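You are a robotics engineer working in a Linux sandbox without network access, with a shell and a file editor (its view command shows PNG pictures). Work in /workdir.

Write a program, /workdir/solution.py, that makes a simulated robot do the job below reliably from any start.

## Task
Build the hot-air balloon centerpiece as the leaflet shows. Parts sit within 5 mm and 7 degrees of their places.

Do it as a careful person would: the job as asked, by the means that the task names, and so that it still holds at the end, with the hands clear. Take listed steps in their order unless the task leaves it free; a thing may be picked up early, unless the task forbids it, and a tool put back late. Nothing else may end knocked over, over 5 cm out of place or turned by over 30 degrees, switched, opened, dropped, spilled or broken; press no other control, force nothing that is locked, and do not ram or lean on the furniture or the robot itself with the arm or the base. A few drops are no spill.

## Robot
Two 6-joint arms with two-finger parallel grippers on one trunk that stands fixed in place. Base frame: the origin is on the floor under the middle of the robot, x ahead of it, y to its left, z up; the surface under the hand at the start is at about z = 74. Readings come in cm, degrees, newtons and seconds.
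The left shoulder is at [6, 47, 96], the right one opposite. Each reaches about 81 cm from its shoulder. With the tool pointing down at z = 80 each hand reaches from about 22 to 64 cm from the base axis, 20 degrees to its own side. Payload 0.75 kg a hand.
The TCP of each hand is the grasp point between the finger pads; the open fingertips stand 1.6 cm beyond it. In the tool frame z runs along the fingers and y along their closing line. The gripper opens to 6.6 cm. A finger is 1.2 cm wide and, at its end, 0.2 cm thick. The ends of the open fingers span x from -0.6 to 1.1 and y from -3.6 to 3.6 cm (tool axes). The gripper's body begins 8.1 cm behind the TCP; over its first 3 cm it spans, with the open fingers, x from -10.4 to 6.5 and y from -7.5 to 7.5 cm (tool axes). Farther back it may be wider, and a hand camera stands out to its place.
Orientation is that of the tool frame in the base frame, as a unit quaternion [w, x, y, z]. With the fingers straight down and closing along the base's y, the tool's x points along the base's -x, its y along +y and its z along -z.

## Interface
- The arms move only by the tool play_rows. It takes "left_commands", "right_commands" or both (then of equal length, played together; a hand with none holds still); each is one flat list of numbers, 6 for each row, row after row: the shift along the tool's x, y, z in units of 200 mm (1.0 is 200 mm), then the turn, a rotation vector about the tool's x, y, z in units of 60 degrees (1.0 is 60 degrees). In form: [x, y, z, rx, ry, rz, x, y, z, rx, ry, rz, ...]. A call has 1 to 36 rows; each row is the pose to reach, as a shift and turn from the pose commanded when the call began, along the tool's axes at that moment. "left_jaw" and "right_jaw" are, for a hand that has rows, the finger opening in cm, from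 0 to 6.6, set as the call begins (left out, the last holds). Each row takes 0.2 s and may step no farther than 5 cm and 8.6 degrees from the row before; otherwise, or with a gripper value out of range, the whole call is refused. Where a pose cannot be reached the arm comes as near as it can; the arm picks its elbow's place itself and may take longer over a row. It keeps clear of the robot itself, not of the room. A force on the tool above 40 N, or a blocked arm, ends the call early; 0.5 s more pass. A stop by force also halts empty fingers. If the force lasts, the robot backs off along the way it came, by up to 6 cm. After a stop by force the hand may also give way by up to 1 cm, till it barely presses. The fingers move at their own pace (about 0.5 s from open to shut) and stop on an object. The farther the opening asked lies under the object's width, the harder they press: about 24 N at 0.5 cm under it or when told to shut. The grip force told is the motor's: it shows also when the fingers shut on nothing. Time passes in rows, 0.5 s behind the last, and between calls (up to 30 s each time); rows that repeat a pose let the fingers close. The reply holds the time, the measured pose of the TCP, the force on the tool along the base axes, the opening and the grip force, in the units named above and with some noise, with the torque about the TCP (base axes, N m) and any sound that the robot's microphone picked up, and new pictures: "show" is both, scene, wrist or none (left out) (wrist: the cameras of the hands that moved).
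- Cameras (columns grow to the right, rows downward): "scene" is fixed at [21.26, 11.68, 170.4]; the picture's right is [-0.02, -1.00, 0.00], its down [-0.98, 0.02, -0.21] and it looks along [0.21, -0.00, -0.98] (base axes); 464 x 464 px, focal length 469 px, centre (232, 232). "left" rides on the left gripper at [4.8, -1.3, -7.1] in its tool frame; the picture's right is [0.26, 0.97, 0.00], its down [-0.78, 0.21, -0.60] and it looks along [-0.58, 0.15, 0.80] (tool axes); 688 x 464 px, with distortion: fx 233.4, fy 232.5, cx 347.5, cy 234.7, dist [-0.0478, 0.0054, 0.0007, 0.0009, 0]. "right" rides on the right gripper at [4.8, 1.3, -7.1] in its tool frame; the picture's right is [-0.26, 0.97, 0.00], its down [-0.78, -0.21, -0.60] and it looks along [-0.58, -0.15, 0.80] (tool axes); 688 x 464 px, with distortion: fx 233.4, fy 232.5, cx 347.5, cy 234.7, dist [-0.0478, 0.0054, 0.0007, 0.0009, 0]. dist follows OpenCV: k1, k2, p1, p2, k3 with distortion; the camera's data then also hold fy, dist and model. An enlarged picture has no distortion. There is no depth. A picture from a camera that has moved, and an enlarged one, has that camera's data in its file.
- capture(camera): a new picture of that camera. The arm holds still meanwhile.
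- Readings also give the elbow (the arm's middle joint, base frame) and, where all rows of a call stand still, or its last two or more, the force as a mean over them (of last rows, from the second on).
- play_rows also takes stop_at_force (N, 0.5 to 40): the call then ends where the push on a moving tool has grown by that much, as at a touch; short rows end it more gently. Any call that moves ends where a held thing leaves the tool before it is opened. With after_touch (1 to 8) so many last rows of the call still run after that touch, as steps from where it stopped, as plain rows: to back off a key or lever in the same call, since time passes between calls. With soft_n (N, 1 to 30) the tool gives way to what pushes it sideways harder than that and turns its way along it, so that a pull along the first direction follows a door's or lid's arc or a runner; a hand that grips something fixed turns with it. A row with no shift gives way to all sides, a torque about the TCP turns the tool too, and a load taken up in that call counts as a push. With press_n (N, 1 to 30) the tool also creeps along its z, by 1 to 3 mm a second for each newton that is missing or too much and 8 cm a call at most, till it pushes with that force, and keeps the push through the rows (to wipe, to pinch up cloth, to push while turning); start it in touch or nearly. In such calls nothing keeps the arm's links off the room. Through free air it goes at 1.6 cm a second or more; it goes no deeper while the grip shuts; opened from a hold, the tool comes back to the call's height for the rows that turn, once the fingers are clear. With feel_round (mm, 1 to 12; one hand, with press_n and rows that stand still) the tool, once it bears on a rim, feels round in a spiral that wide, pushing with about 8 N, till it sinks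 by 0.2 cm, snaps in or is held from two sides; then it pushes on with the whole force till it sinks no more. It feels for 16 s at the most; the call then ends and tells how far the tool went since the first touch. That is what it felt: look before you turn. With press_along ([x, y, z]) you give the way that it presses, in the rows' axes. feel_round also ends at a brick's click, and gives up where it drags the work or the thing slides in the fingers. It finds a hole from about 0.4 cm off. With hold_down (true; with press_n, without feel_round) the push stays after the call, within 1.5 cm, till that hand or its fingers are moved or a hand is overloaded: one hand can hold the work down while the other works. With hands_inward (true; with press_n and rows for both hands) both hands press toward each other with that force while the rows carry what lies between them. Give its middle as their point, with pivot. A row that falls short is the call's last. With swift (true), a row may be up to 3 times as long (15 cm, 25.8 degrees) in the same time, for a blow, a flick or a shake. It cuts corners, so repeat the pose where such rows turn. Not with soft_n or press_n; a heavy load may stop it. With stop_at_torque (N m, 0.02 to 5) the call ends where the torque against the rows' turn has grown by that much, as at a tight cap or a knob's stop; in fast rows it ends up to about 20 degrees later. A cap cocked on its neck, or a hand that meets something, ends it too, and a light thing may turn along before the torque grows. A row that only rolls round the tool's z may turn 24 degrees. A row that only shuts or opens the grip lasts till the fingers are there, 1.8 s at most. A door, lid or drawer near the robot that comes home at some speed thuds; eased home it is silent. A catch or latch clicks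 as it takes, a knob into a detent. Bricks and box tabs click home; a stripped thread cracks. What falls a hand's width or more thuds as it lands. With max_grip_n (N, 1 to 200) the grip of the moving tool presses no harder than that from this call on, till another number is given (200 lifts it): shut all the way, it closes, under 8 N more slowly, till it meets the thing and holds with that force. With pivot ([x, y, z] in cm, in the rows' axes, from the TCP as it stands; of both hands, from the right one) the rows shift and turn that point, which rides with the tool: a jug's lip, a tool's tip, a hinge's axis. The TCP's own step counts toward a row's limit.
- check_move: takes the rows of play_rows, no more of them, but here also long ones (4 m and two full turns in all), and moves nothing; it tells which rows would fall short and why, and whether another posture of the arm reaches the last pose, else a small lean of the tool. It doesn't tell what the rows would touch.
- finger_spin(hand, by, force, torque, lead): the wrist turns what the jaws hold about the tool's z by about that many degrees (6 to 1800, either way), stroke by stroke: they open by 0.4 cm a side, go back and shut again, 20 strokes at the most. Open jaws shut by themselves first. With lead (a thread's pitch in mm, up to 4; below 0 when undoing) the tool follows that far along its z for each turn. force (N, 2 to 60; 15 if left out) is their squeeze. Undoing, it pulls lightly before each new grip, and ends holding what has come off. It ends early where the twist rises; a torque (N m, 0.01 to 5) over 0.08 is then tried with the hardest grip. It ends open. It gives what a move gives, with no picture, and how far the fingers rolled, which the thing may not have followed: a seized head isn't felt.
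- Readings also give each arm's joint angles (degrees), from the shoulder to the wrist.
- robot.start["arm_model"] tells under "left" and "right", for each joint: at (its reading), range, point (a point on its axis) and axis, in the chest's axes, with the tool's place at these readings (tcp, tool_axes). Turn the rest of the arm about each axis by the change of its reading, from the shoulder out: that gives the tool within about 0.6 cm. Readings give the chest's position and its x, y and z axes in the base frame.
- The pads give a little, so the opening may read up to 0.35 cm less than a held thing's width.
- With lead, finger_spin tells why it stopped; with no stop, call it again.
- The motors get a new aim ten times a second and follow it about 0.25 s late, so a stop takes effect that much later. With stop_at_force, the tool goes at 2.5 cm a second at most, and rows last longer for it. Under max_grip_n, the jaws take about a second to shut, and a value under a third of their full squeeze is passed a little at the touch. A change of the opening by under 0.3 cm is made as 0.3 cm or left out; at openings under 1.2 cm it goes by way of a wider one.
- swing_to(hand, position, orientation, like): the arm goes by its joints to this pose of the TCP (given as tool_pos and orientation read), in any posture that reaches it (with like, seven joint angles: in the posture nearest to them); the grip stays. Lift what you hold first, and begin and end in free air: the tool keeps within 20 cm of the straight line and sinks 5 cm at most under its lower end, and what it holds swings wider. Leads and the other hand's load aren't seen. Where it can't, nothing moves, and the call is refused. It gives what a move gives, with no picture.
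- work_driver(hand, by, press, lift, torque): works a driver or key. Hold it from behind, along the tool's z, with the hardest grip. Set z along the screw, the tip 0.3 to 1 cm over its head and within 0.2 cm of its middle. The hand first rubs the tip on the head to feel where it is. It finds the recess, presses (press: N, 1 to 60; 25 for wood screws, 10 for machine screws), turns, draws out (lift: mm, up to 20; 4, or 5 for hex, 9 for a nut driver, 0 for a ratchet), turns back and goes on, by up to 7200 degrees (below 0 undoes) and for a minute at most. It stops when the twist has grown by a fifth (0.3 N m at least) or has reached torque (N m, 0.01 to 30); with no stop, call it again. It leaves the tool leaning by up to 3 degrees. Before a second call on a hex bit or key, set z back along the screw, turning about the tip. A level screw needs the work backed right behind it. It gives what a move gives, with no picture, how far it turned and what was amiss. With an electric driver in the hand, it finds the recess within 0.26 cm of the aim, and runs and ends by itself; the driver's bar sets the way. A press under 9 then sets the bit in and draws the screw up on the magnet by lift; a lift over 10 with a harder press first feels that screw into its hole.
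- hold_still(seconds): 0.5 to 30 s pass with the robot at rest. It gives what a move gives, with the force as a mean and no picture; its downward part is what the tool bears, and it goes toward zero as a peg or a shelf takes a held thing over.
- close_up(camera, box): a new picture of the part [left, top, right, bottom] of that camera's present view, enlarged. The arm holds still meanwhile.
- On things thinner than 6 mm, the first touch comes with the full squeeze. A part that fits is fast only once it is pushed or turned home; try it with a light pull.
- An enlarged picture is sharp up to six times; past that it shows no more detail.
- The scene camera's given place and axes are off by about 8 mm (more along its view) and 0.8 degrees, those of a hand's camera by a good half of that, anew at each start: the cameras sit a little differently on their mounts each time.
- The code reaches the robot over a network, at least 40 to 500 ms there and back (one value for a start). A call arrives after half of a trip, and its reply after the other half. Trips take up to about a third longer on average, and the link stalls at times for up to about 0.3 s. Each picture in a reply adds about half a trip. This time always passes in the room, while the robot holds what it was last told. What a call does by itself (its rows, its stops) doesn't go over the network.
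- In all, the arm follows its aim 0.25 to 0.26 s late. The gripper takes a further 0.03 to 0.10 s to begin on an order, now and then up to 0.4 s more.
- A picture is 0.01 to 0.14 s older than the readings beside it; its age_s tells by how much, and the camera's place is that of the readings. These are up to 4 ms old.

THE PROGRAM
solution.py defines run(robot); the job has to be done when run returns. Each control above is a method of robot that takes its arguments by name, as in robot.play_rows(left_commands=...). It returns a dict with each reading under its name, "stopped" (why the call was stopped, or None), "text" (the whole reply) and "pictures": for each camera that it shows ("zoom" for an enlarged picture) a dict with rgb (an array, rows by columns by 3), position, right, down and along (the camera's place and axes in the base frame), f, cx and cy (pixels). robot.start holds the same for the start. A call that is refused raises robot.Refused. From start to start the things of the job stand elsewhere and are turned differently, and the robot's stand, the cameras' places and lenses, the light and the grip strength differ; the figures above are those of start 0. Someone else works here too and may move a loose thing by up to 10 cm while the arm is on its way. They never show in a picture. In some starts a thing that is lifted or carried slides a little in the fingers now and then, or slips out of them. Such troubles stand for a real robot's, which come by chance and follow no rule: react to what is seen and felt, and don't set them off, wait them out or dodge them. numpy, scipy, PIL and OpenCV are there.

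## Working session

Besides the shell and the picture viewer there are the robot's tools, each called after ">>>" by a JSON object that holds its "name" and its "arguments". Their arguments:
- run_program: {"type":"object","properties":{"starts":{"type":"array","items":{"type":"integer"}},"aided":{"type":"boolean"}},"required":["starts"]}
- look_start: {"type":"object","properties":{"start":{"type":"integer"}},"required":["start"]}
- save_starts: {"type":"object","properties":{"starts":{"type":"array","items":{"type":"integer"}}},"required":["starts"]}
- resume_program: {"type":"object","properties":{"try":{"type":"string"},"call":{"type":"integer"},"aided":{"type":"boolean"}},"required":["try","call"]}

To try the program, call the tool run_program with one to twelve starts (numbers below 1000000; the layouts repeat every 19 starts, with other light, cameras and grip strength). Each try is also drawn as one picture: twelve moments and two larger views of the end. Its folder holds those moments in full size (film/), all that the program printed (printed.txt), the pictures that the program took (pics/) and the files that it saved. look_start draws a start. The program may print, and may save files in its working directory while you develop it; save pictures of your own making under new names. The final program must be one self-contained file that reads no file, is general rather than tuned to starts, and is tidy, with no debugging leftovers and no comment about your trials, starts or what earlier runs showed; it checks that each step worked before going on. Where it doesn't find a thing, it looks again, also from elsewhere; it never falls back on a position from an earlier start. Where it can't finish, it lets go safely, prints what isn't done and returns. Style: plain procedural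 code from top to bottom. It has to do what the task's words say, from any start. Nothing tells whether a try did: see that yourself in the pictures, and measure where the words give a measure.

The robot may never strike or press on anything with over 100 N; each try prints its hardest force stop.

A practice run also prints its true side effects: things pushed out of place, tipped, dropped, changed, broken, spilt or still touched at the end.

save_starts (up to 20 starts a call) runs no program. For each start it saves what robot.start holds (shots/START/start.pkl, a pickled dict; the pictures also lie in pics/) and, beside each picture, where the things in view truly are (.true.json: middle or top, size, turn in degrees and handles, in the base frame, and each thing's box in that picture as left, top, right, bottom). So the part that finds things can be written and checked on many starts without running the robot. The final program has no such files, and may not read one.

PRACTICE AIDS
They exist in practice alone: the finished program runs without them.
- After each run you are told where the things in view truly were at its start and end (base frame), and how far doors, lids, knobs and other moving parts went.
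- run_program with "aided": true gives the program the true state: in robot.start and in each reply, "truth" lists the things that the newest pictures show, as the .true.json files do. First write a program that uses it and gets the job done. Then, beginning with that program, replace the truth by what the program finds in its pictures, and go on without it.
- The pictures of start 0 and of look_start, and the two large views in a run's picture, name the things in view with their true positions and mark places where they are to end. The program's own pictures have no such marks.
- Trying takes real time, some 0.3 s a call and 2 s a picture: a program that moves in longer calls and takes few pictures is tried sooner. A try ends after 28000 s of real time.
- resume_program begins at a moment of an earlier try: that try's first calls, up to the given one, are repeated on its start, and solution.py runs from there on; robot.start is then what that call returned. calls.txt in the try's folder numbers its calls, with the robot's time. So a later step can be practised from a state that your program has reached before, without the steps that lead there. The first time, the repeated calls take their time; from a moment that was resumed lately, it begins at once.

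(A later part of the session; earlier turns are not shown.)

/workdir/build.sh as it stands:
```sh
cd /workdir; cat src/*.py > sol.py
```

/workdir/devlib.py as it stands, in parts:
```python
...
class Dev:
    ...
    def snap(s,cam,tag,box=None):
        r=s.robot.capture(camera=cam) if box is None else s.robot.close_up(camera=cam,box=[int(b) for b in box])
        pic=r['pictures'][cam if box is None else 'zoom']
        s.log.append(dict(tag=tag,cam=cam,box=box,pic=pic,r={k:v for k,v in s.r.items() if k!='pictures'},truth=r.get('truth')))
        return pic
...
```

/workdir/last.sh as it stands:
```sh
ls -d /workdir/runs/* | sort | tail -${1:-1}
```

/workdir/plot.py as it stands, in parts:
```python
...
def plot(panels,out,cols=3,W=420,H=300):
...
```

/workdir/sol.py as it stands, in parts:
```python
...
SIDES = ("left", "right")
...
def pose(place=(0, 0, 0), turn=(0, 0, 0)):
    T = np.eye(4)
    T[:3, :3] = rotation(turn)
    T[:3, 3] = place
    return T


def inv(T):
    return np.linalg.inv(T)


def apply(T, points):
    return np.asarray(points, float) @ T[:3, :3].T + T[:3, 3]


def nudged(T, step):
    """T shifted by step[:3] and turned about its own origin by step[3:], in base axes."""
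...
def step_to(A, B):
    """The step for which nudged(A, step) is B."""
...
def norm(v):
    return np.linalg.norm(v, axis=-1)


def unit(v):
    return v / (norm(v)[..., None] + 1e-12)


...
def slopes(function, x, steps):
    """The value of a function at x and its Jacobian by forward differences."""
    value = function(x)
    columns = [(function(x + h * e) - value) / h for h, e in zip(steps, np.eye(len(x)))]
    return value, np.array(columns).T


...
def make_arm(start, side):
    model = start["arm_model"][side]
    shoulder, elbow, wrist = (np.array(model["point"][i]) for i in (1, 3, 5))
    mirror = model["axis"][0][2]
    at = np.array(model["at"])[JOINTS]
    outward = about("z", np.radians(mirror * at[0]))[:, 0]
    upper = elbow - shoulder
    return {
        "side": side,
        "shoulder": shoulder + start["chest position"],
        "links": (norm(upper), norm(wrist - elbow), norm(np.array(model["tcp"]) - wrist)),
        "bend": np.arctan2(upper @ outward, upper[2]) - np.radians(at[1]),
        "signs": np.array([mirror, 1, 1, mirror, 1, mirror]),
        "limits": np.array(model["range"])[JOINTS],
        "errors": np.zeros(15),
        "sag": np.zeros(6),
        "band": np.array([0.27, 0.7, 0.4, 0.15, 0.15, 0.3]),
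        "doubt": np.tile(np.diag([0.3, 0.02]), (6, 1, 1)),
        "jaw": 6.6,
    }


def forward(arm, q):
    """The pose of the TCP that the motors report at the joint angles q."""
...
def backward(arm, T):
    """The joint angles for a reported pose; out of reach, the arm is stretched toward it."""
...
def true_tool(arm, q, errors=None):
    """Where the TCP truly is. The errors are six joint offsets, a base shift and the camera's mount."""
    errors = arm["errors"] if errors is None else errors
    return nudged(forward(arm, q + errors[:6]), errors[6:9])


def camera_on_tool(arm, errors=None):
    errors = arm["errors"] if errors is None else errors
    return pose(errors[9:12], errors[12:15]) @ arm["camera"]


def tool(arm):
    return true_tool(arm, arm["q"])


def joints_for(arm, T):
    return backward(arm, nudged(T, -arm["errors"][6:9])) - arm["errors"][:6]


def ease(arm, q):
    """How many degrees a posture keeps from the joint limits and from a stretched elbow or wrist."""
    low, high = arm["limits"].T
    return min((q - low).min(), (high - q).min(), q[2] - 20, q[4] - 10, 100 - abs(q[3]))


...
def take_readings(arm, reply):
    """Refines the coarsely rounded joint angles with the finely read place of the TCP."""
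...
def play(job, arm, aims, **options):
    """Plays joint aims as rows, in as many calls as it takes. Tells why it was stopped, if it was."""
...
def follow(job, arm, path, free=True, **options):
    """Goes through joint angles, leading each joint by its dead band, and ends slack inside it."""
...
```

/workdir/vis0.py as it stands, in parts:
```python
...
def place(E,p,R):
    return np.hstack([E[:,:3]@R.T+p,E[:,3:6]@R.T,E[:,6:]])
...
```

```bash
cd /workdir; python3 - <<'EOF'
import pickle,numpy as np,glob
from plot import plot
L=pickle.load(open(sorted(glob.glob('runs/*'))[-1]+'/L.pkl','rb'))
c=np.array([l[1] for l in L]);q=np.array([l[2] for l in L]);i=np.arange(len(L))
plot([(f'j{j}',[(i,c[:,j],1),(i,q[:,j],1)]) for j in (0,1,2,3,4)],'tmp/p.png',1,1700,200)
EOF
```

```text
(no output)
```

View /workdir/tmp/p.png

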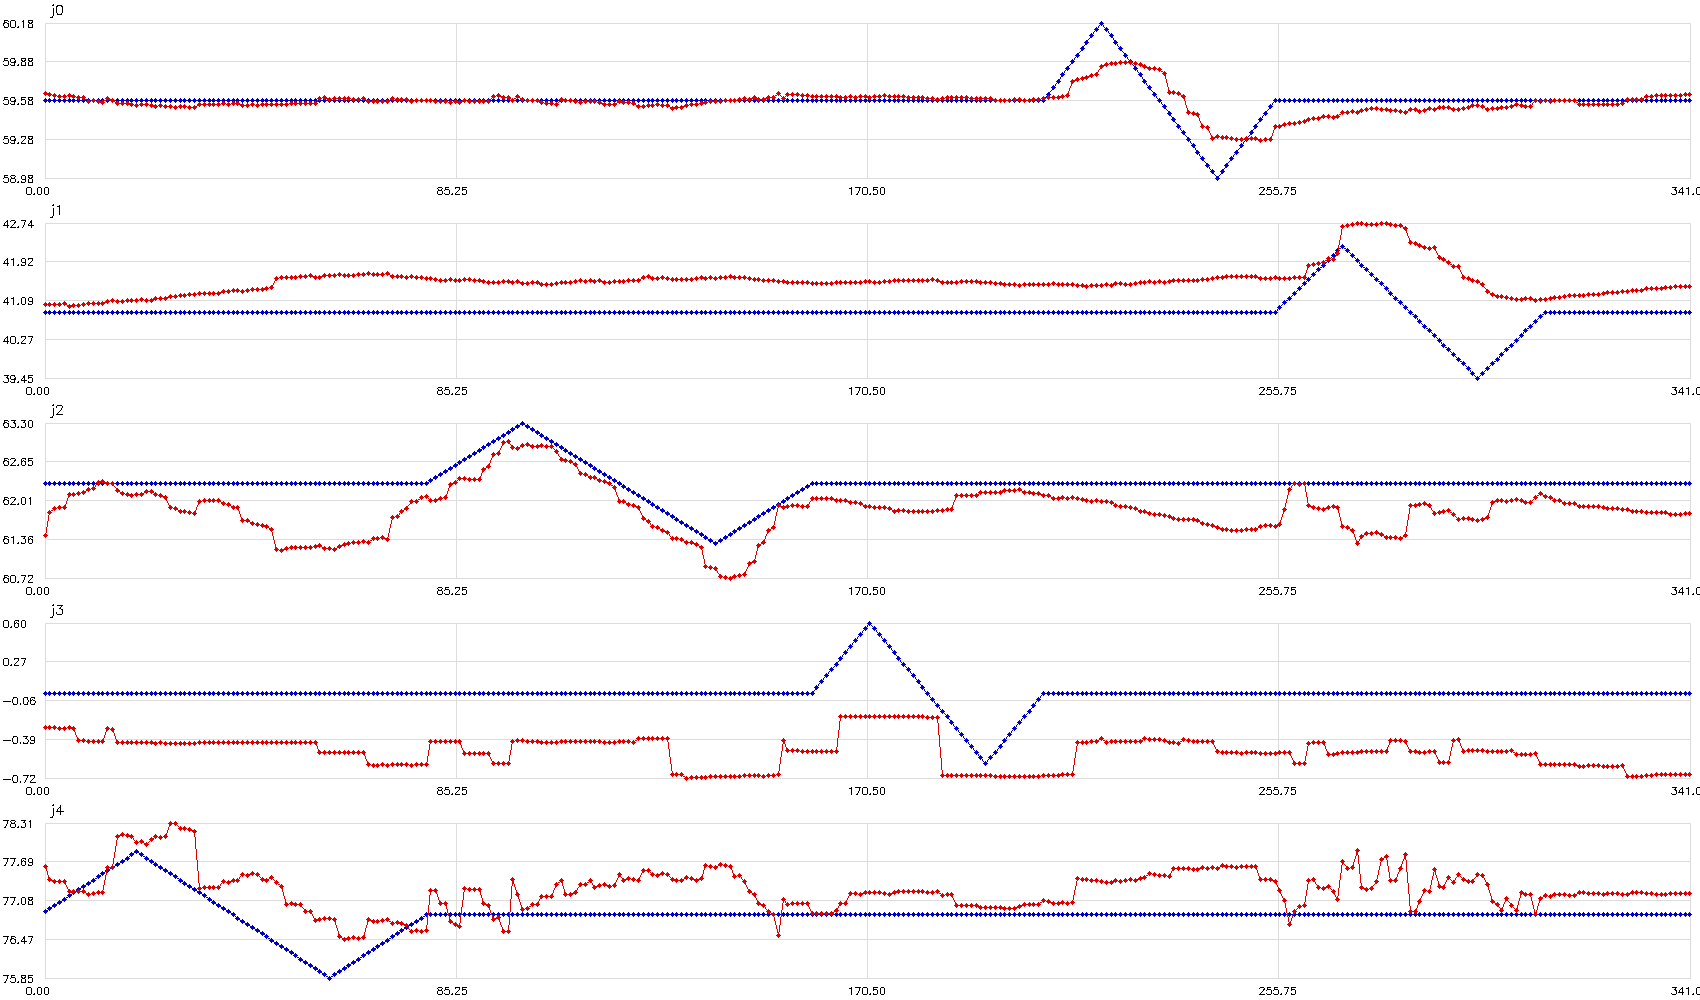

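```bash
cd /workdir; cat > solution.py <<'EOF'
import sys,os,pickle; sys.path.insert(0,'/workdir')
from sol import *
def run(robot):
    job=dict(robot=robot,arms={s:make_arm(robot.start,s) for s in SIDES})
    for s,a in job['arms'].items():
        take_readings(a,robot.start); a['command']=forward(a,a['q'])
    L=[]; rng=np.random.default_rng(1)
    DOWN=lambda p: pose(p,(0,180,0))
    a=job['arms']['right']; play(job,a,[joints_for(a,DOWN((30,-38,106)))])
    a=job['arms']['left']; play(job,a,[joints_for(a,DOWN((33,1,98)))])
    c0=joints_for(a,DOWN((33,1,88))); play(job,a,[c0]*5)
    def rec(t,c): L.append((t,c,a['q'],job['reply']['left_contact_force']))
    d=np.array([1,1,1,2,2,2.])
    for k in range(12):
        play(job,a,[c0-d*1.5+rng.normal(size=6)*0.3]*3+[c0]*3); rec('A',c0)
    for k in range(25):
        c=c0+rng.normal(size=6)*0.7
        play(job,a,[c-d*1.5]*3+[c]*3); rec('B',c)
    for k in range(25):
        c=c0+rng.normal(size=6)*0.7
        play(job,a,[c-d*1.5]*3+[c-d*s for s in (1,.7,.5,.4,.3,.2,.15,.1,.05,0,0,0)]); rec('C',c)
    for k in range(40):
        c=c0+np.array([0,0,0,0,0.05*k,0])
        play(job,a,[c-d*1.5]*3+[c]*3); rec('D',c)
    for k in range(40):
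        c=backward(a,nudged(forward(a,c0),[0,0,0,0.05*k*0.86,0.05*k*0.5,0]))
        play(job,a,[c-d*1.5]*3+[c]*3); rec('E',c)
    for k in range(40):
        c=backward(a,nudged(forward(a,c0),[0.02*k*0.5,-0.02*k*0.86,0]))
        play(job,a,[c-d*1.5]*3+[c]*3); rec('F',c)
    pickle.dump(L,open('L.pkl','wb'))
EOF
```

```text
(no output)
```

>>> {"name": "run_program", "arguments": {"starts": [5]}}

```text
start 5: the program ran to its end; ended at 417 s after 185 calls; force stops 0; side effects: none; picture: runs/008_start5/film.png
truly, at the start (base frame, cm): wooden balloon basket middle [35.8, 3.2, 76.0], turned -99.0 degrees; yellow mint cup middle [58.8, 18.6, 75.7], turned 1.0 degrees; wide blue straw middle [38.9, 26.6, 79.4], turned -90.0 degrees; wide blue straw middle [44.1, 26.6, 79.4], turned -90.0 degrees; wide blue straw middle [38.9, 21.4, 79.4], turned -90.0 degrees; wide blue straw middle [44.1, 21.4, 79.4], turned -90.0 degrees; white balloon collar middle [35.2, -24.0, 74.9], turned -129.0 degrees; striped paper balloon middle [48.0, -17.5, 81.3], turned -90.0 degrees; gold star topper middle [52.5, 19.8, 77.4], turned -90.0 degrees; small chalkboard middle [52.5, 13.2, 77.9], turned -90.0 degrees
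truly, at the end (base frame, cm): wooden balloon basket middle [35.8, 3.2, 76.0], turned -99.0 degrees; yellow mint cup middle [58.8, 18.6, 75.7], turned 1.0 degrees; wide blue straw middle [38.9, 26.6, 79.4], turned -90.0 degrees; wide blue straw middle [44.1, 26.6, 79.4], turned -90.0 degrees; wide blue straw middle [38.9, 21.4, 79.4], turned -90.0 degrees; wide blue straw middle [44.1, 21.4, 79.4], turned -90.0 degrees; white balloon collar middle [35.2, -24.0, 74.9], turned -129.0 degrees; striped paper balloon middle [48.0, -17.5, 81.3], turned -90.0 degrees; gold star topper middle [52.5, 19.8, 77.4], turned -90.0 degrees; small chalkboard middle [52.5, 13.2, 77.9], turned -90.0 degrees; pink cart wheel middle [29.5, -49.3, 79.1], turned -90.0 degrees; white cart upright middle [48.0, -50.0, 81.7], turned -90.0 degrees; white scalloped rail middle [35.5, -54.5, 76.5], turned -90.0 degrees; pink cart wheel middle [29.5, -59.7, 79.1], turned -90.0 degrees; white scalloped rail middle [41.5, -54.5, 76.5], turned -90.0 degrees; leaflet middle [77.1, 3.2, 87.3], turned -89.0 degrees
```

```bash
cd /workdir; python3 - <<'EOF'
import pickle,numpy as np,glob
from plot import plot
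L=pickle.load(open(sorted(glob.glob('runs/*'))[-1]+'/L.pkl','rb'))
c=np.array([l[1] for l in L]);q=np.array([l[2] for l in L]);i=np.arange(len(L));t=np.array([l[0] for l in L])
plot([(f'j{j}',[(i[t==k],(q-c)[t==k,j],1) for k in 'ABCDEF']) for j in (0,1,2,3,4)],'tmp/p.png',1,1400,170)
EOF
```

```text
(no output)
```

View /workdir/tmp/p.png

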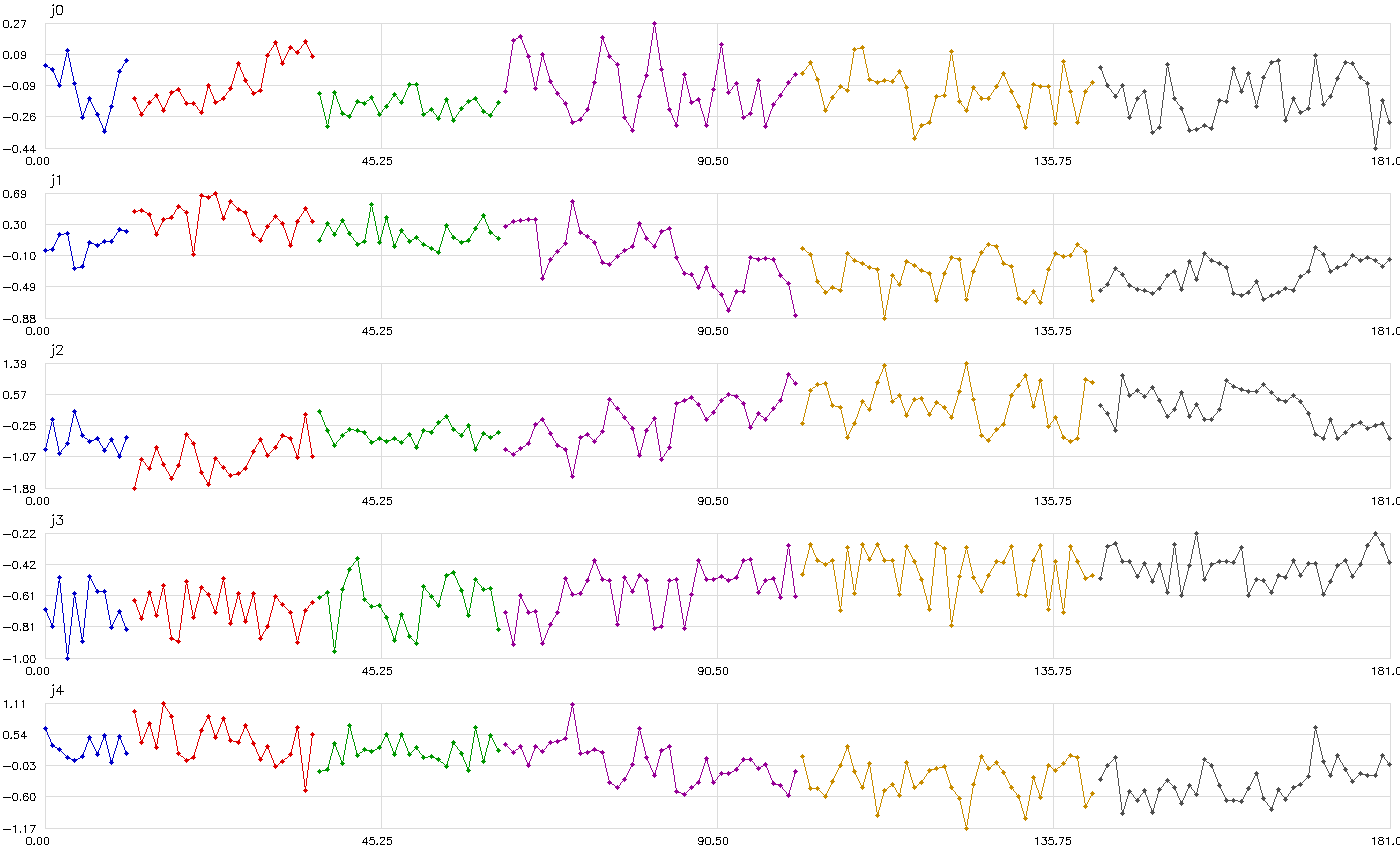

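```bash
cd /workdir; cat > src/40_see.py <<'EOF'

# ---------------------------------------------------------------- pictures and edge models
# An edge model has a row for each point: its place, its tangent, and the colour weights of what
# fades across the edge. Seen from outside, the face lies to the left of the tangent.

DARKER = np.array([1, 1, 1]) / 3
WOOD = np.array([1.3, -0.8, 0.0])
YELLOW = np.array([0.8, 0.3, -0.9])
ANY = np.zeros(3)


def camera_pose(picture):
    u, _, v = np.linalg.svd(np.array([picture["right"], picture["down"], picture["along"]], float).T)
    T = pose(picture["position"])
    T[:3, :3] = u @ v
    return T


def make_view(picture, arm=None):
    view = {"rgb": picture["rgb"].astype(np.float32) + 10, "f": picture["f"], "blurred": {},
            "centre": np.array([picture["cx"], picture["cy"]]) - 0.5, "pose": camera_pose(picture)}
    if arm:
        view["q"] = arm["q"] = backward(arm, view["pose"] @ inv(arm["camera"]))
        view["pose"] = tool(arm) @ camera_on_tool(arm)
    return view


def zoom(job, arm, points, margin=1.0):
    """An enlarged picture round some points, from a hand's camera or (arm None) the scene's."""
    name = arm["side"] if arm else "scene"
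    lens = job["robot"].start["pictures"][name]
    camera = tool(arm) @ camera_on_tool(arm) if arm else camera_pose(lens)
    local = apply(inv(camera), np.reshape(points, (-1, 3)))
    depth = np.maximum(local[:, 2:], 2.0)
    flat = np.clip(local[:, :2] / depth, -1.6, 1.6)
    k1, k2 = lens.get("dist", (0, 0))[:2]
    square = (flat ** 2).sum(1, keepdims=True)
    pixels = flat * (1 + k1 * square + k2 * square ** 2) * lens["f"] + (lens["cx"], lens["cy"])
    pad = margin * lens["f"] / depth
    size = np.array(lens["rgb"].shape[1::-1])
    low, high = np.clip((pixels - pad).min(0), 0, size), np.clip((pixels + pad).max(0), 0, size)
    half = np.clip(((high - low) / size).max(), 1 / 6, 1) * size / 2
    middle = np.clip((low + high) / 2, half, size - half)
    box = [int(round(v)) for v in np.r_[middle - half, middle + half]]
    return make_view(job["robot"].close_up(camera=name, box=box)["pictures"]["zoom"], arm)


def project(view, points):
    local = (points - view["pose"][:3, 3]) @ view["pose"][:3, :3]
    return local[..., :2] / np.maximum(local[..., 2:], 0.1) * view["f"] + view["centre"]


def sight(view, pixels):
    """The directions in which the camera sees these pixels."""
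    flat = (np.asarray(pixels, float) - view["centre"]) / view["f"]
    return unit(np.concatenate([flat, np.ones_like(flat[..., :1])], -1) @ view["pose"][:3, :3].T)


def on_level(view, pixels, height):
    rays, eye = sight(view, pixels), view["pose"][:3, 3]
    return eye + rays * (height - eye[2]) / np.minimum(rays[..., 2:], -1e-3)


def blurred(view, sigma):
    key = round(sigma, 1)
    if key not in view["blurred"]:
        view["blurred"][key] = cv2.GaussianBlur(view["rgb"], (0, 0), key)
    return view["blurred"][key]


def sample(image, pixels):
    pixels = np.clip(pixels, -9999, 9999).astype(np.float32)
    return cv2.remap(image, pixels[..., 0], pixels[..., 1], cv2.INTER_LINEAR, borderMode=cv2.BORDER_REPLICATE)


def in_picture(view, pixels):
    return ((pixels > 3) & (pixels < np.array(view["rgb"].shape[1::-1]) - 8)).all(-1)


def edge_rows(points, tangents, colour):
    return np.hstack([points, tangents, np.tile(colour, (len(points), 1))])


def line(a, b, colour, count):
    a, b = np.array(a, float), np.array(b, float)
    along = (np.arange(count)[:, None] + 0.5) / count
    return edge_rows(a + (b - a) * along, np.tile(unit(b - a), (count, 1)), colour)


def ring(centre, radius, colour, count, way=1):
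    a = (np.arange(count) + 0.5) * 2 * np.pi / count
    return edge_rows(np.array(centre) + radius * np.c_[np.cos(a), np.sin(a), 0 * a],
                     way * np.c_[-np.sin(a), np.cos(a), 0 * a], colour)


def rectangle(centre, half, colour, counts, corner, way=1):
    (x, y), middle = half, np.array(centre)
    ends = [((corner - x, -y), (x - corner, -y)), ((x, corner - y), (x, y - corner)),
            ((x - corner, y), (corner - x, y)), ((-x, y - corner), (-x, corner - y))]
    edges = np.vstack([line(middle + (*a, 0), middle + (*b, 0), colour, counts[k % 2]) for k, (a, b) in enumerate(ends)])
    edges[:, 3:6] *= way
    return edges


def placed(edges, T):
    return np.hstack([apply(T, edges[:, :3]), edges[:, 3:6] @ T[:3, :3].T, edges[:, 6:]])


def edges_in(view, model, T):
    """The edges of a model at a pose. A model is a function of the eye's place in its own frame."""
    return placed(model(apply(inv(T), view["pose"][:3, 3])), T)


def edge_pixels(view, edges):
    pixels = project(view, edges[:, :3])
    along = unit(project(view, edges[:, :3] + 0.01 * edges[:, 3:6]) - pixels)
    return pixels, along, np.c_[-along[:, 1], along[:, 0]]


def fading(change, colours):
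    """How much of its colour each edge loses across it; an edge of ANY colour takes any change."""
    return np.where(colours.any(-1), (change * colours).sum(-1), norm(change) * 0.55)


def match_edges(view, edges, reach):
    """Seeks each edge within reach pixels. Gives where it is, its normal and how clear it is."""
    pixels, along, normal = edge_pixels(view, edges)
    scale = max(1.0, reach / 8)
    offsets = np.arange(-reach - 2 * scale, reach + 2.01 * scale, scale / 2)
    across = pixels[:, None] + normal[:, None] * offsets[:, None]
    image = blurred(view, 0.6 * scale)
    profile = sum(sample(image, across + along[:, None] * aside * scale) for aside in (-1.5, 0, 1.5))
    profile /= profile.mean(1, keepdims=True)
    drop, offsets = fading(profile[:, :-4] - profile[:, 4:], edges[:, None, 6:]), offsets[2:-2]
    peak = (drop[:, 1:-1] >= drop[:, :-2]) & (drop[:, 1:-1] > drop[:, 2:])
    merit = peak * np.clip(drop[:, 1:-1], 0, 0.35) * np.exp(-0.75 * (offsets[1:-1] / reach) ** 2)
    best, rows = merit.argmax(1) + 1, np.arange(len(edges))
    a, b, c = drop[rows, best - 1], drop[rows, best], drop[rows, best + 1]
    offset = offsets[best] + np.clip(0.5 * (a - c) / np.minimum(a - 2 * b + c, -1e-6), -1, 1) * scale / 2
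    clear = np.clip((b - 0.04) / 0.12, 0, 1) * (merit.max(1) > 0) * in_picture(view, pixels)
    return pixels + normal * offset[:, None], normal, clear


def fit_edges(views, edges_of, x, spread, reaches, expected=None):
    """Adjusts x, known to within spread, till edges_of(x, view) lie on the edges in the views."""
    x, spread = np.array(x, float), np.array(spread, float)
    expected = x if expected is None else expected
    for reach in reaches:
        matches = [match_edges(view, edges_of(x, view), reach) for view in views]
        clear = np.concatenate([m[2] for m in matches])

        def misses(z):
            return np.concatenate([((project(view, edges_of(x + z * spread, view)[:, :3]) - found) * normal).sum(1)
                                   for view, (found, normal, _) in zip(views, matches)])

        miss, J = slopes(misses, np.zeros(len(x)), [1e-3] * len(x))
        z = np.zeros(len(x))
        for scale in reach / np.array([2, 3, 4, 5, 5]):
            weight = clear / (1 + ((miss + J @ z) / scale) ** 2) ** 2 / max(scale, 1) ** 2 / 2
            knowledge = J.T @ (J * weight[:, None])
            z = np.linalg.solve(knowledge + np.eye(len(x)), -J.T @ (weight * miss) - (x - expected) / spread)
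        x, miss = x + z * spread, miss + J @ z
    return {"x": x, "good": (np.abs(miss) < 1.3) & (clear > 0.3), "knowledge": knowledge / np.outer(spread, spread)}


def fit_pose(views, model, T, spread, reaches=(16, 8, 4, 3)):
    """Refines the pose of a model. The result tells the pose and the share of edges found."""
    found = fit_edges(views, lambda x, view: edges_in(view, model, nudged(T, x)), np.zeros(6), spread, reaches)
    found["pose"] = nudged(T, found["x"])
    found["share"] = found["good"].mean()
    return found


def search(view, model, T, span, turns=(0,), count=25):
    """The level shift and turn of T that lays a model best on the picture, and its merit."""
    grid = np.linspace(-span, span, count)
    shifts = np.array([(x, y, 0) for x in grid for y in grid])
    sigma = max(1.0, 0.6 * (grid[1] - grid[0]) * view["f"] / norm(T[:3, 3] - view["pose"][:3, 3]))
    image = np.log(blurred(view, sigma))
    gradient = np.dstack([cv2.Sobel(image, -1, 1, 0), cv2.Sobel(image, -1, 0, 1)]) * sigma * 0.31
    best = (-9.0, T)
    for turn in turns:
        turned = nudged(T, [0, 0, 0, 0, 0, turn])
        edges = edges_in(view, model, turned)
        normal = edge_pixels(view, edges)[2]
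        pixels = project(view, edges[None, :, :3] + shifts[:, None])
        seen = in_picture(view, pixels)
        index = np.rint(pixels * seen[..., None]).astype(int)
        slope = gradient[index[..., 1], index[..., 0]]
        drop = fading(-slope[..., :3] * normal[:, :1] - slope[..., 3:] * normal[:, 1:], edges[:, 6:])
        merit = (np.clip(drop / 0.3, -0.5, 1) * seen).mean(1)
        if merit.max() > best[0]:
            best = (merit.max(), nudged(turned, shifts[merit.argmax()]))
    return best

EOF
cat > src/50_parts.py <<'EOF'

# ---------------------------------------------------------------- the parts

CORNERS = np.array([(-2.8, -2.8, 0), (2.8, -2.8, 0), (-2.8, 2.8, 0), (2.8, 2.8, 0)])
SLOT = np.array([0, -6.5, -2.4])
BASKET_EDGES = np.vstack(
    [rectangle((0, 0, 0), (4.1, 4.1), WOOD, (10, 10), 0.5), ring((0, 0, 0), 2.04, DARKER, 28, -1),
     line((-3, -7.8, -2.4), (3, -7.8, -2.4), WOOD, 10), line((3, -7.8, -2.4), (3, -5, -2.4), WOOD, 6),
     line((-3, -5, -2.4), (-3, -7.8, -2.4), WOOD, 6), rectangle(SLOT, (1.12, 0.22), DARKER, (6, 2), 0.08, -1)]
    + [ring(corner, 0.52, DARKER, 12, -1) for corner in CORNERS])


def basket_model(eye):
    return BASKET_EDGES

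EOF
cat > src/60_cal.py <<'EOF'

# ---------------------------------------------------------------- finding the arms' errors

ERROR_SPREAD = np.array([1.0, 0.6, 0.6, 3, 3, 3, 1.5, 1.5, 0.7, 0.35, 0.35, 0.45, 0.45, 0.45, 0.45])


def add_fix(arm, view, found, series):
    """Notes a sighting of a level thing. Sightings of one series show it at one place."""
    noise = np.linalg.inv(found["knowledge"] + 1e-4 * np.eye(6)) + np.diag([0.04, 0.04, 0.04, 0.1, 0.1, 0.1]) ** 2
    arm["fixes"].append({"q": view["q"], "seen": inv(view["pose"]) @ found["pose"], "series": series,
                         "weight": np.linalg.inv(np.linalg.cholesky(noise))})


def seen_pose(arm, fix, errors=None):
    return true_tool(arm, fix["q"], errors) @ camera_on_tool(arm, errors) @ fix["seen"]


def calibrate(arm):
    """Finds the arm's errors under which all its sightings agree."""
    series = list({id(fix["series"]): fix["series"] for fix in arm["fixes"]}.values())
    column = {id(each): 15 + 3 * k for k, each in enumerate(series)}
    size = 15 + 3 * len(series)
    for _ in range(4):
        A, b = np.zeros((size, size)), np.zeros(size)
        A[:15, :15] = np.diag(arm["error_spread"] ** -2.0)
        b[:15] = (arm["errors"] - arm["error_mean"]) / arm["error_spread"] ** 2
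        for each in series:
            k, miss = column[id(each)], step_to(each["expected"], each["pose"])[[0, 1, 5]]
            weight = np.array([1, 1, 0.02]) / (each["spread"] ** 2 + (miss[:2] ** 2).sum() / 4)
            A[k:k + 3, k:k + 3] += np.diag(weight)
            b[k:k + 3] += weight * miss
        for fix in arm["fixes"]:
            thing, k = fix["series"]["pose"], column[id(fix["series"])]
            J = np.zeros((6, size))
            miss, J[:, :15] = slopes(lambda e: step_to(thing, seen_pose(arm, fix, e)), arm["errors"], [0.01] * 15)
            J[[0, 1, 5], [k, k + 1, k + 2]] = -1
            miss, J = fix["weight"] @ miss, fix["weight"] @ J
            trust = 1 / (1 + miss @ miss / 30) if fix.get("tried") else 1.0
            fix["tried"] = True
            A += trust * J.T @ J
            b += trust * J.T @ miss
        step = -np.linalg.solve(A, b)
        arm["errors"] = arm["errors"] + step[:15]
        for each in series:
            x, y, turn = step[column[id(each)]:][:3]
            each["pose"] = nudged(each["pose"], [x, y, 0, 0, 0, turn])

EOF
cat > dv.py <<'EOF'
import pickle,json,sys,os
from sol import *
np.set_printoptions(precision=2,suppress=True,linewidth=220)
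def setup(robot):
    job=dict(robot=robot,arms={s:make_arm(robot.start,s) for s in SIDES})
    for s,a in job['arms'].items():
        take_readings(a,robot.start); a['command']=forward(a,a['q'])
        a['camera']=inv(a['command'])@camera_pose(robot.start['pictures'][s]); a['fixes']=[]; a['error_spread']=ERROR_SPREAD.copy(); a['error_mean']=np.zeros(15)
    return job
def hand(p,heading=0,tilt=0,roll=0):
    """tool at p, camera on the side opposite to heading, tilted toward heading"""
    return pose(p,(0,0,heading))@pose(turn=(0,180-tilt,0))@pose(turn=(0,0,roll))
def goto(job,a,T,**kw):
    q=joints_for(a,T); q0=a['q']
    if ease(a,q)<-8: print('HARD',q); return 'hard'
    n=int(np.abs(q-q0).max()/4)+1
    return follow(job,a,[q0+(q-q0)*(k+1)/n for k in range(n)],**kw)
def truth(robot,name,k=0): return [t for t in robot.start['truth'] if name in t['name']][k]
def draw(V,E,good=None,scale=1,im=None):
    if im is None: im=cv2.resize(np.clip(V['rgb'][...,::-1]-10,0,255).astype(np.uint8),None,fx=scale,fy=scale,interpolation=cv2.INTER_CUBIC)
    for i,u in enumerate(project(V,E[:,:3])):
        cv2.circle(im,tuple(int(v) for v in np.clip(((u+0.5)*scale-0.5)*16,-1e6,1e6)),18,(0,255,0) if good is None or good[i] else (255,0,255),-1,cv2.LINE_AA,4)
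    return im
def grid(ims,cols,out,scale=1):
    h=max(i.shape[0] for i in ims);w=max(i.shape[1] for i in ims); rows=(len(ims)+cols-1)//cols
    M=np.zeros((rows*h,cols*w,3),np.uint8)
    for k,i in enumerate(ims): M[k//cols*h:k//cols*h+i.shape[0],k%cols*w:k%cols*w+i.shape[1]]=i
    if scale!=1: M=cv2.resize(M,None,fx=scale,fy=scale,interpolation=cv2.INTER_AREA)
    cv2.imwrite(out,M)
def bgr(V): return np.clip(V['rgb'][...,::-1]-10,0,255).astype(np.uint8)
def quickcal(job,a,B,log=None):
    ser=dict(pose=B.copy(),expected=B.copy(),spread=0.05); c=B[:3,3]
    az=np.degrees(np.arctan2(*(c-a['shoulder'])[1::-1]))
    for k,(z,tilt,head,roll) in enumerate([(93,10,0,0),(91,5,0,90),(91,5,0,-90),(89,25,0,0),(90,20,70,0),(90,20,-70,0),(98,10,0,0),(88,0,0,0)]):
        T=hand(c,az+head,tilt,roll)@pose((-1.5,0,-(z-78)))
        goto(job,a,T); V=zoom(job,a,apply(B,BASKET_EDGES[:,:3]),2.5 if k==0 else 1)
        m,T=search(V,basket_model,ser['pose'],3 if k<2 else 1.5,(-5,0,5)); f=fit_pose([V],basket_model,T,[1,1,1,5,5,5],(20,12,8,4,3))
        if log is not None: log.append(f"{a['side']} {m:.2f} {f['share']:.2f} {step_to(B,f['pose'])}")
        if f['share']>0.5: add_fix(a,V,f,ser); calibrate(a)
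    if log is not None: log.append(str(a['errors']))
EOF
sh build.sh; cat > solution.py <<'EOF'
import sys; sys.path.insert(0,'/workdir')
from dv import *
def run(robot):
    job=setup(robot); L,R=job['arms']['left'],job['arms']['right']; log=[]; out={}
    t=truth(robot,'basket'); B=pose(t['centre'],(0,0,t['yaw']))@pose((0,1.85,2))
    def snap(a,tag,pts,m):
        V=zoom(job,a,pts,m); V['tool']=tool(a); V['gap']=a['gap']; V['tools']={s:tool(x) for s,x in job['arms'].items()}; V['side']=a['side'] if a else None; out.setdefault(tag,[]).append(V)
    def look(a,tag,c,d,head,tilt,m,roll=0):
        T=hand(c,head,tilt,roll)@pose((-1.0,0,-d))
        if goto(job,a,T) is None: snap(a,tag,c,m)
    goto(job,L,hand((30,38,106))); quickcal(job,R,B,log)
    goto(job,R,hand((34,-10,100),30))
    for g in (6.6,5,3,1.5,0):
        follow(job,R,[R['q']]*4,right_jaw=g); snap(R,'finger_r',apply(tool(R),[(0,0,0)]),12)
    follow(job,R,[R['q']]*4,right_jaw=6.6)
    c=np.array([48,-17.5,82]); 
    look(R,'balloon',c,18,30,10,7); look(R,'balloon',c+[0,0,5.9],8,30,15,3); look(R,'balloon',c,17,20,50,8); look(R,'balloon',c-[0,0,2],17,10,65,9)
    goto(job,R,hand((34,-20,98),30))
    c=np.array([33.9,-20.9,75.5])
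    look(R,'collar',c,12,30,0,6); look(R,'collar',c,12,60,30,6); look(R,'collar',c,13,90,58,6)
    goto(job,R,hand((30,-38,106)))
    quickcal(job,L,B,log)
    look(L,'basket',B[:3,3],8,-60,0,5); look(L,'basket',B[:3,3]+[2,0,0],9,0,0,5)
    c=np.array([32.4,16.2,76])
    look(L,'cup',c,10,-50,0,3); look(L,'cup',c,10,-70,30,3); look(L,'cup',c,11,-90,55,3)
    goto(job,L,hand((34,20,98),-30))
    for g in (6.6,5,3,1.5,0):
        follow(job,L,[L['q']]*4,left_jaw=g); snap(L,'finger_l',apply(tool(L),[(0,0,0)]),12)
    follow(job,L,[L['q']]*4,left_jaw=6.6)
    c=np.array([41.5,24,80])
    look(L,'straws',c,13,-30,0,7); look(L,'straws',c,14,-30,35,7); look(L,'straws',c,14,0,55,7); look(L,'straws',c,13,-30,0,7,90)
    goto(job,L,hand((42,18,97),-30))
    c=np.array([52.5,16.3,77.5])
    look(L,'signs',c,11,-30,10,7); look(L,'signs',c,11,-35,10,7,60); look(L,'signs',c,11,-35,10,7,-60); look(L,'signs',c,13,0,35,7)
    snap(L,'star',[(52.5,19.8,78)],3); snap(L,'board',[(52.5,13.2,78.5)],3.5)
    goto(job,L,hand((42,18,97),-30))
    goto(job,L,hand((36,6,98),-90,10)); goto(job,R,hand((36,-10,99),90,55))
    for roll in (0,90):
        for g in (6.6,0):
            goto(job,L,hand((36,6,98),-90,0,roll),left_jaw=g); follow(job,L,[L['q']]*4); snap(R,'other',apply(tool(L),[(0,0,-4)]),9)
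    for v in out.values():
        for V in v: V['blurred']={}
    pickle.dump(out,open('out.pkl','wb')); open('log.txt','w').write('\n'.join(log))
EOF
```

```text
(no output)
```

>>> {"name": "run_program", "arguments": {"starts": [14], "aided": true}}

```text
start 14: the program ran to its end; ended at 347 s after 125 calls; force stops 0; side effects: none; picture: runs/009_start14/film.png
truly, at the start (base frame, cm): wooden balloon basket middle [32.9, 2.3, 76.0], turned -140.0 degrees; yellow mint cup middle [32.4, 16.2, 75.7], turned 165.0 degrees; wide blue straw middle [38.9, 26.6, 79.4], turned -90.0 degrees; wide blue straw middle [44.1, 26.6, 79.4], turned -90.0 degrees; wide blue straw middle [38.9, 21.4, 79.4], turned -90.0 degrees; wide blue straw middle [44.1, 21.4, 79.4], turned -90.0 degrees; white balloon collar middle [33.9, -20.9, 74.9], turned 95.0 degrees; striped paper balloon middle [48.0, -17.5, 81.3], turned -90.0 degrees; gold star topper middle [52.5, 19.8, 77.4], turned -90.0 degrees; small chalkboard middle [52.5, 13.2, 77.9], turned -90.0 degrees; leaflet middle [66.5, 2.4, 87.3], turned -84.0 degrees
truly, at the end (base frame, cm): wooden balloon basket middle [32.9, 2.3, 76.0], turned -140.0 degrees; yellow mint cup middle [32.4, 16.2, 75.7], turned 165.0 degrees; wide blue straw middle [38.9, 26.6, 79.4], turned -90.0 degrees; wide blue straw middle [44.1, 26.6, 79.4], turned -90.0 degrees; wide blue straw middle [38.9, 21.4, 79.4], turned -90.0 degrees; wide blue straw middle [44.1, 21.4, 79.4], turned -90.0 degrees; white balloon collar middle [33.9, -20.9, 74.9], turned 95.0 degrees; striped paper balloon middle [48.0, -17.5, 81.3], turned -90.0 degrees; gold star topper middle [52.5, 19.8, 77.4], turned -90.0 degrees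; small chalkboard middle [52.5, 13.2, 77.9], turned -90.0 degrees; leaflet middle [66.5, 2.4, 87.3], turned -84.0 degrees; pink cart wheel middle [29.5, -49.3, 79.1], turned -90.0 degrees
```

```bash
cd /workdir; D=$(sh last.sh); cat $D/log.txt; python3 - <<EOF
from dv import *
o=pickle.load(open('$D/out.pkl','rb')); print({k:len(v) for k,v in o.items()})
grid([bgr(V) for k in ('balloon','collar','basket','cup','straws','signs','star','board') for V in o.get(k,[])],5,'tmp/a.png',0.55)
grid([bgr(V) for k in ('finger_l','other') for V in o.get(k,[])],3,'tmp/b.png',0.8)
EOF
```

```text
right 0.90 0.99 [ 0.08  0.19  0.09 -0.39 -1.25  3.05]
right 0.89 0.93 [-0.36  0.08 -0.04  0.63  0.65  0.16]
right 0.98 0.99 [ 0.01  0.01  0.02 -0.06  0.02  0.02]
right 0.91 0.99 [ 0.07 -0.05  0.06 -0.19 -0.14 -0.14]
right 0.93 0.93 [ 0.03 -0.01  0.04 -0.15 -0.11 -0.08]
right 0.88 0.93 [-0.04 -0.01 -0.05  0.45  0.05 -0.01]
right 0.96 1.00 [-0.03  0.03  0.03 -0.11 -0.15 -0.07]
right 0.97 1.00 [-0.    0.01 -0.03 -0.06 -0.28 -0.09]
[ 0.15 -0.28  0.11  0.26  1.02  3.26  0.64 -0.11 -0.19  0.01  0.15  0.02 -0.38 -0.54  0.07]
left 0.83 0.92 [-0.79  0.11  0.11 -0.2   1.05  0.11]
left 0.99 1.00 [ 0.56  0.52  0.02 -0.47 -0.86 -0.01]
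left 0.98 1.00 [ 0.04  0.    0.03 -0.35 -0.01  0.01]
left 0.76 0.78 [ 0.01  0.06 -0.05  0.24 -0.07  0.11]
left 0.92 1.00 [ 0.06  0.04 -0.    0.   -0.07  0.06]
left 0.98 1.00 [-0.01 -0.02  0.02 -0.1  -0.19  0.02]
left 0.97 0.98 [ 0.02 -0.01  0.05  0.22  0.05  0.08]
left 0.86 0.88 [ 0.01 -0.02 -0.   -0.06 -0.07  0.06]
[ 0.49  0.45 -0.26 -1.22  0.24  0.73  0.06 -0.26  0.25 -0.15  0.48  0.13  0.   -0.67 -0.02]{'finger_r': 5, 'balloon': 4, 'collar': 3, 'basket': 2, 'cup': 3, 'finger_l': 5, 'straws': 4, 'signs': 4, 'star': 1, 'board': 1, 'other': 4}
```

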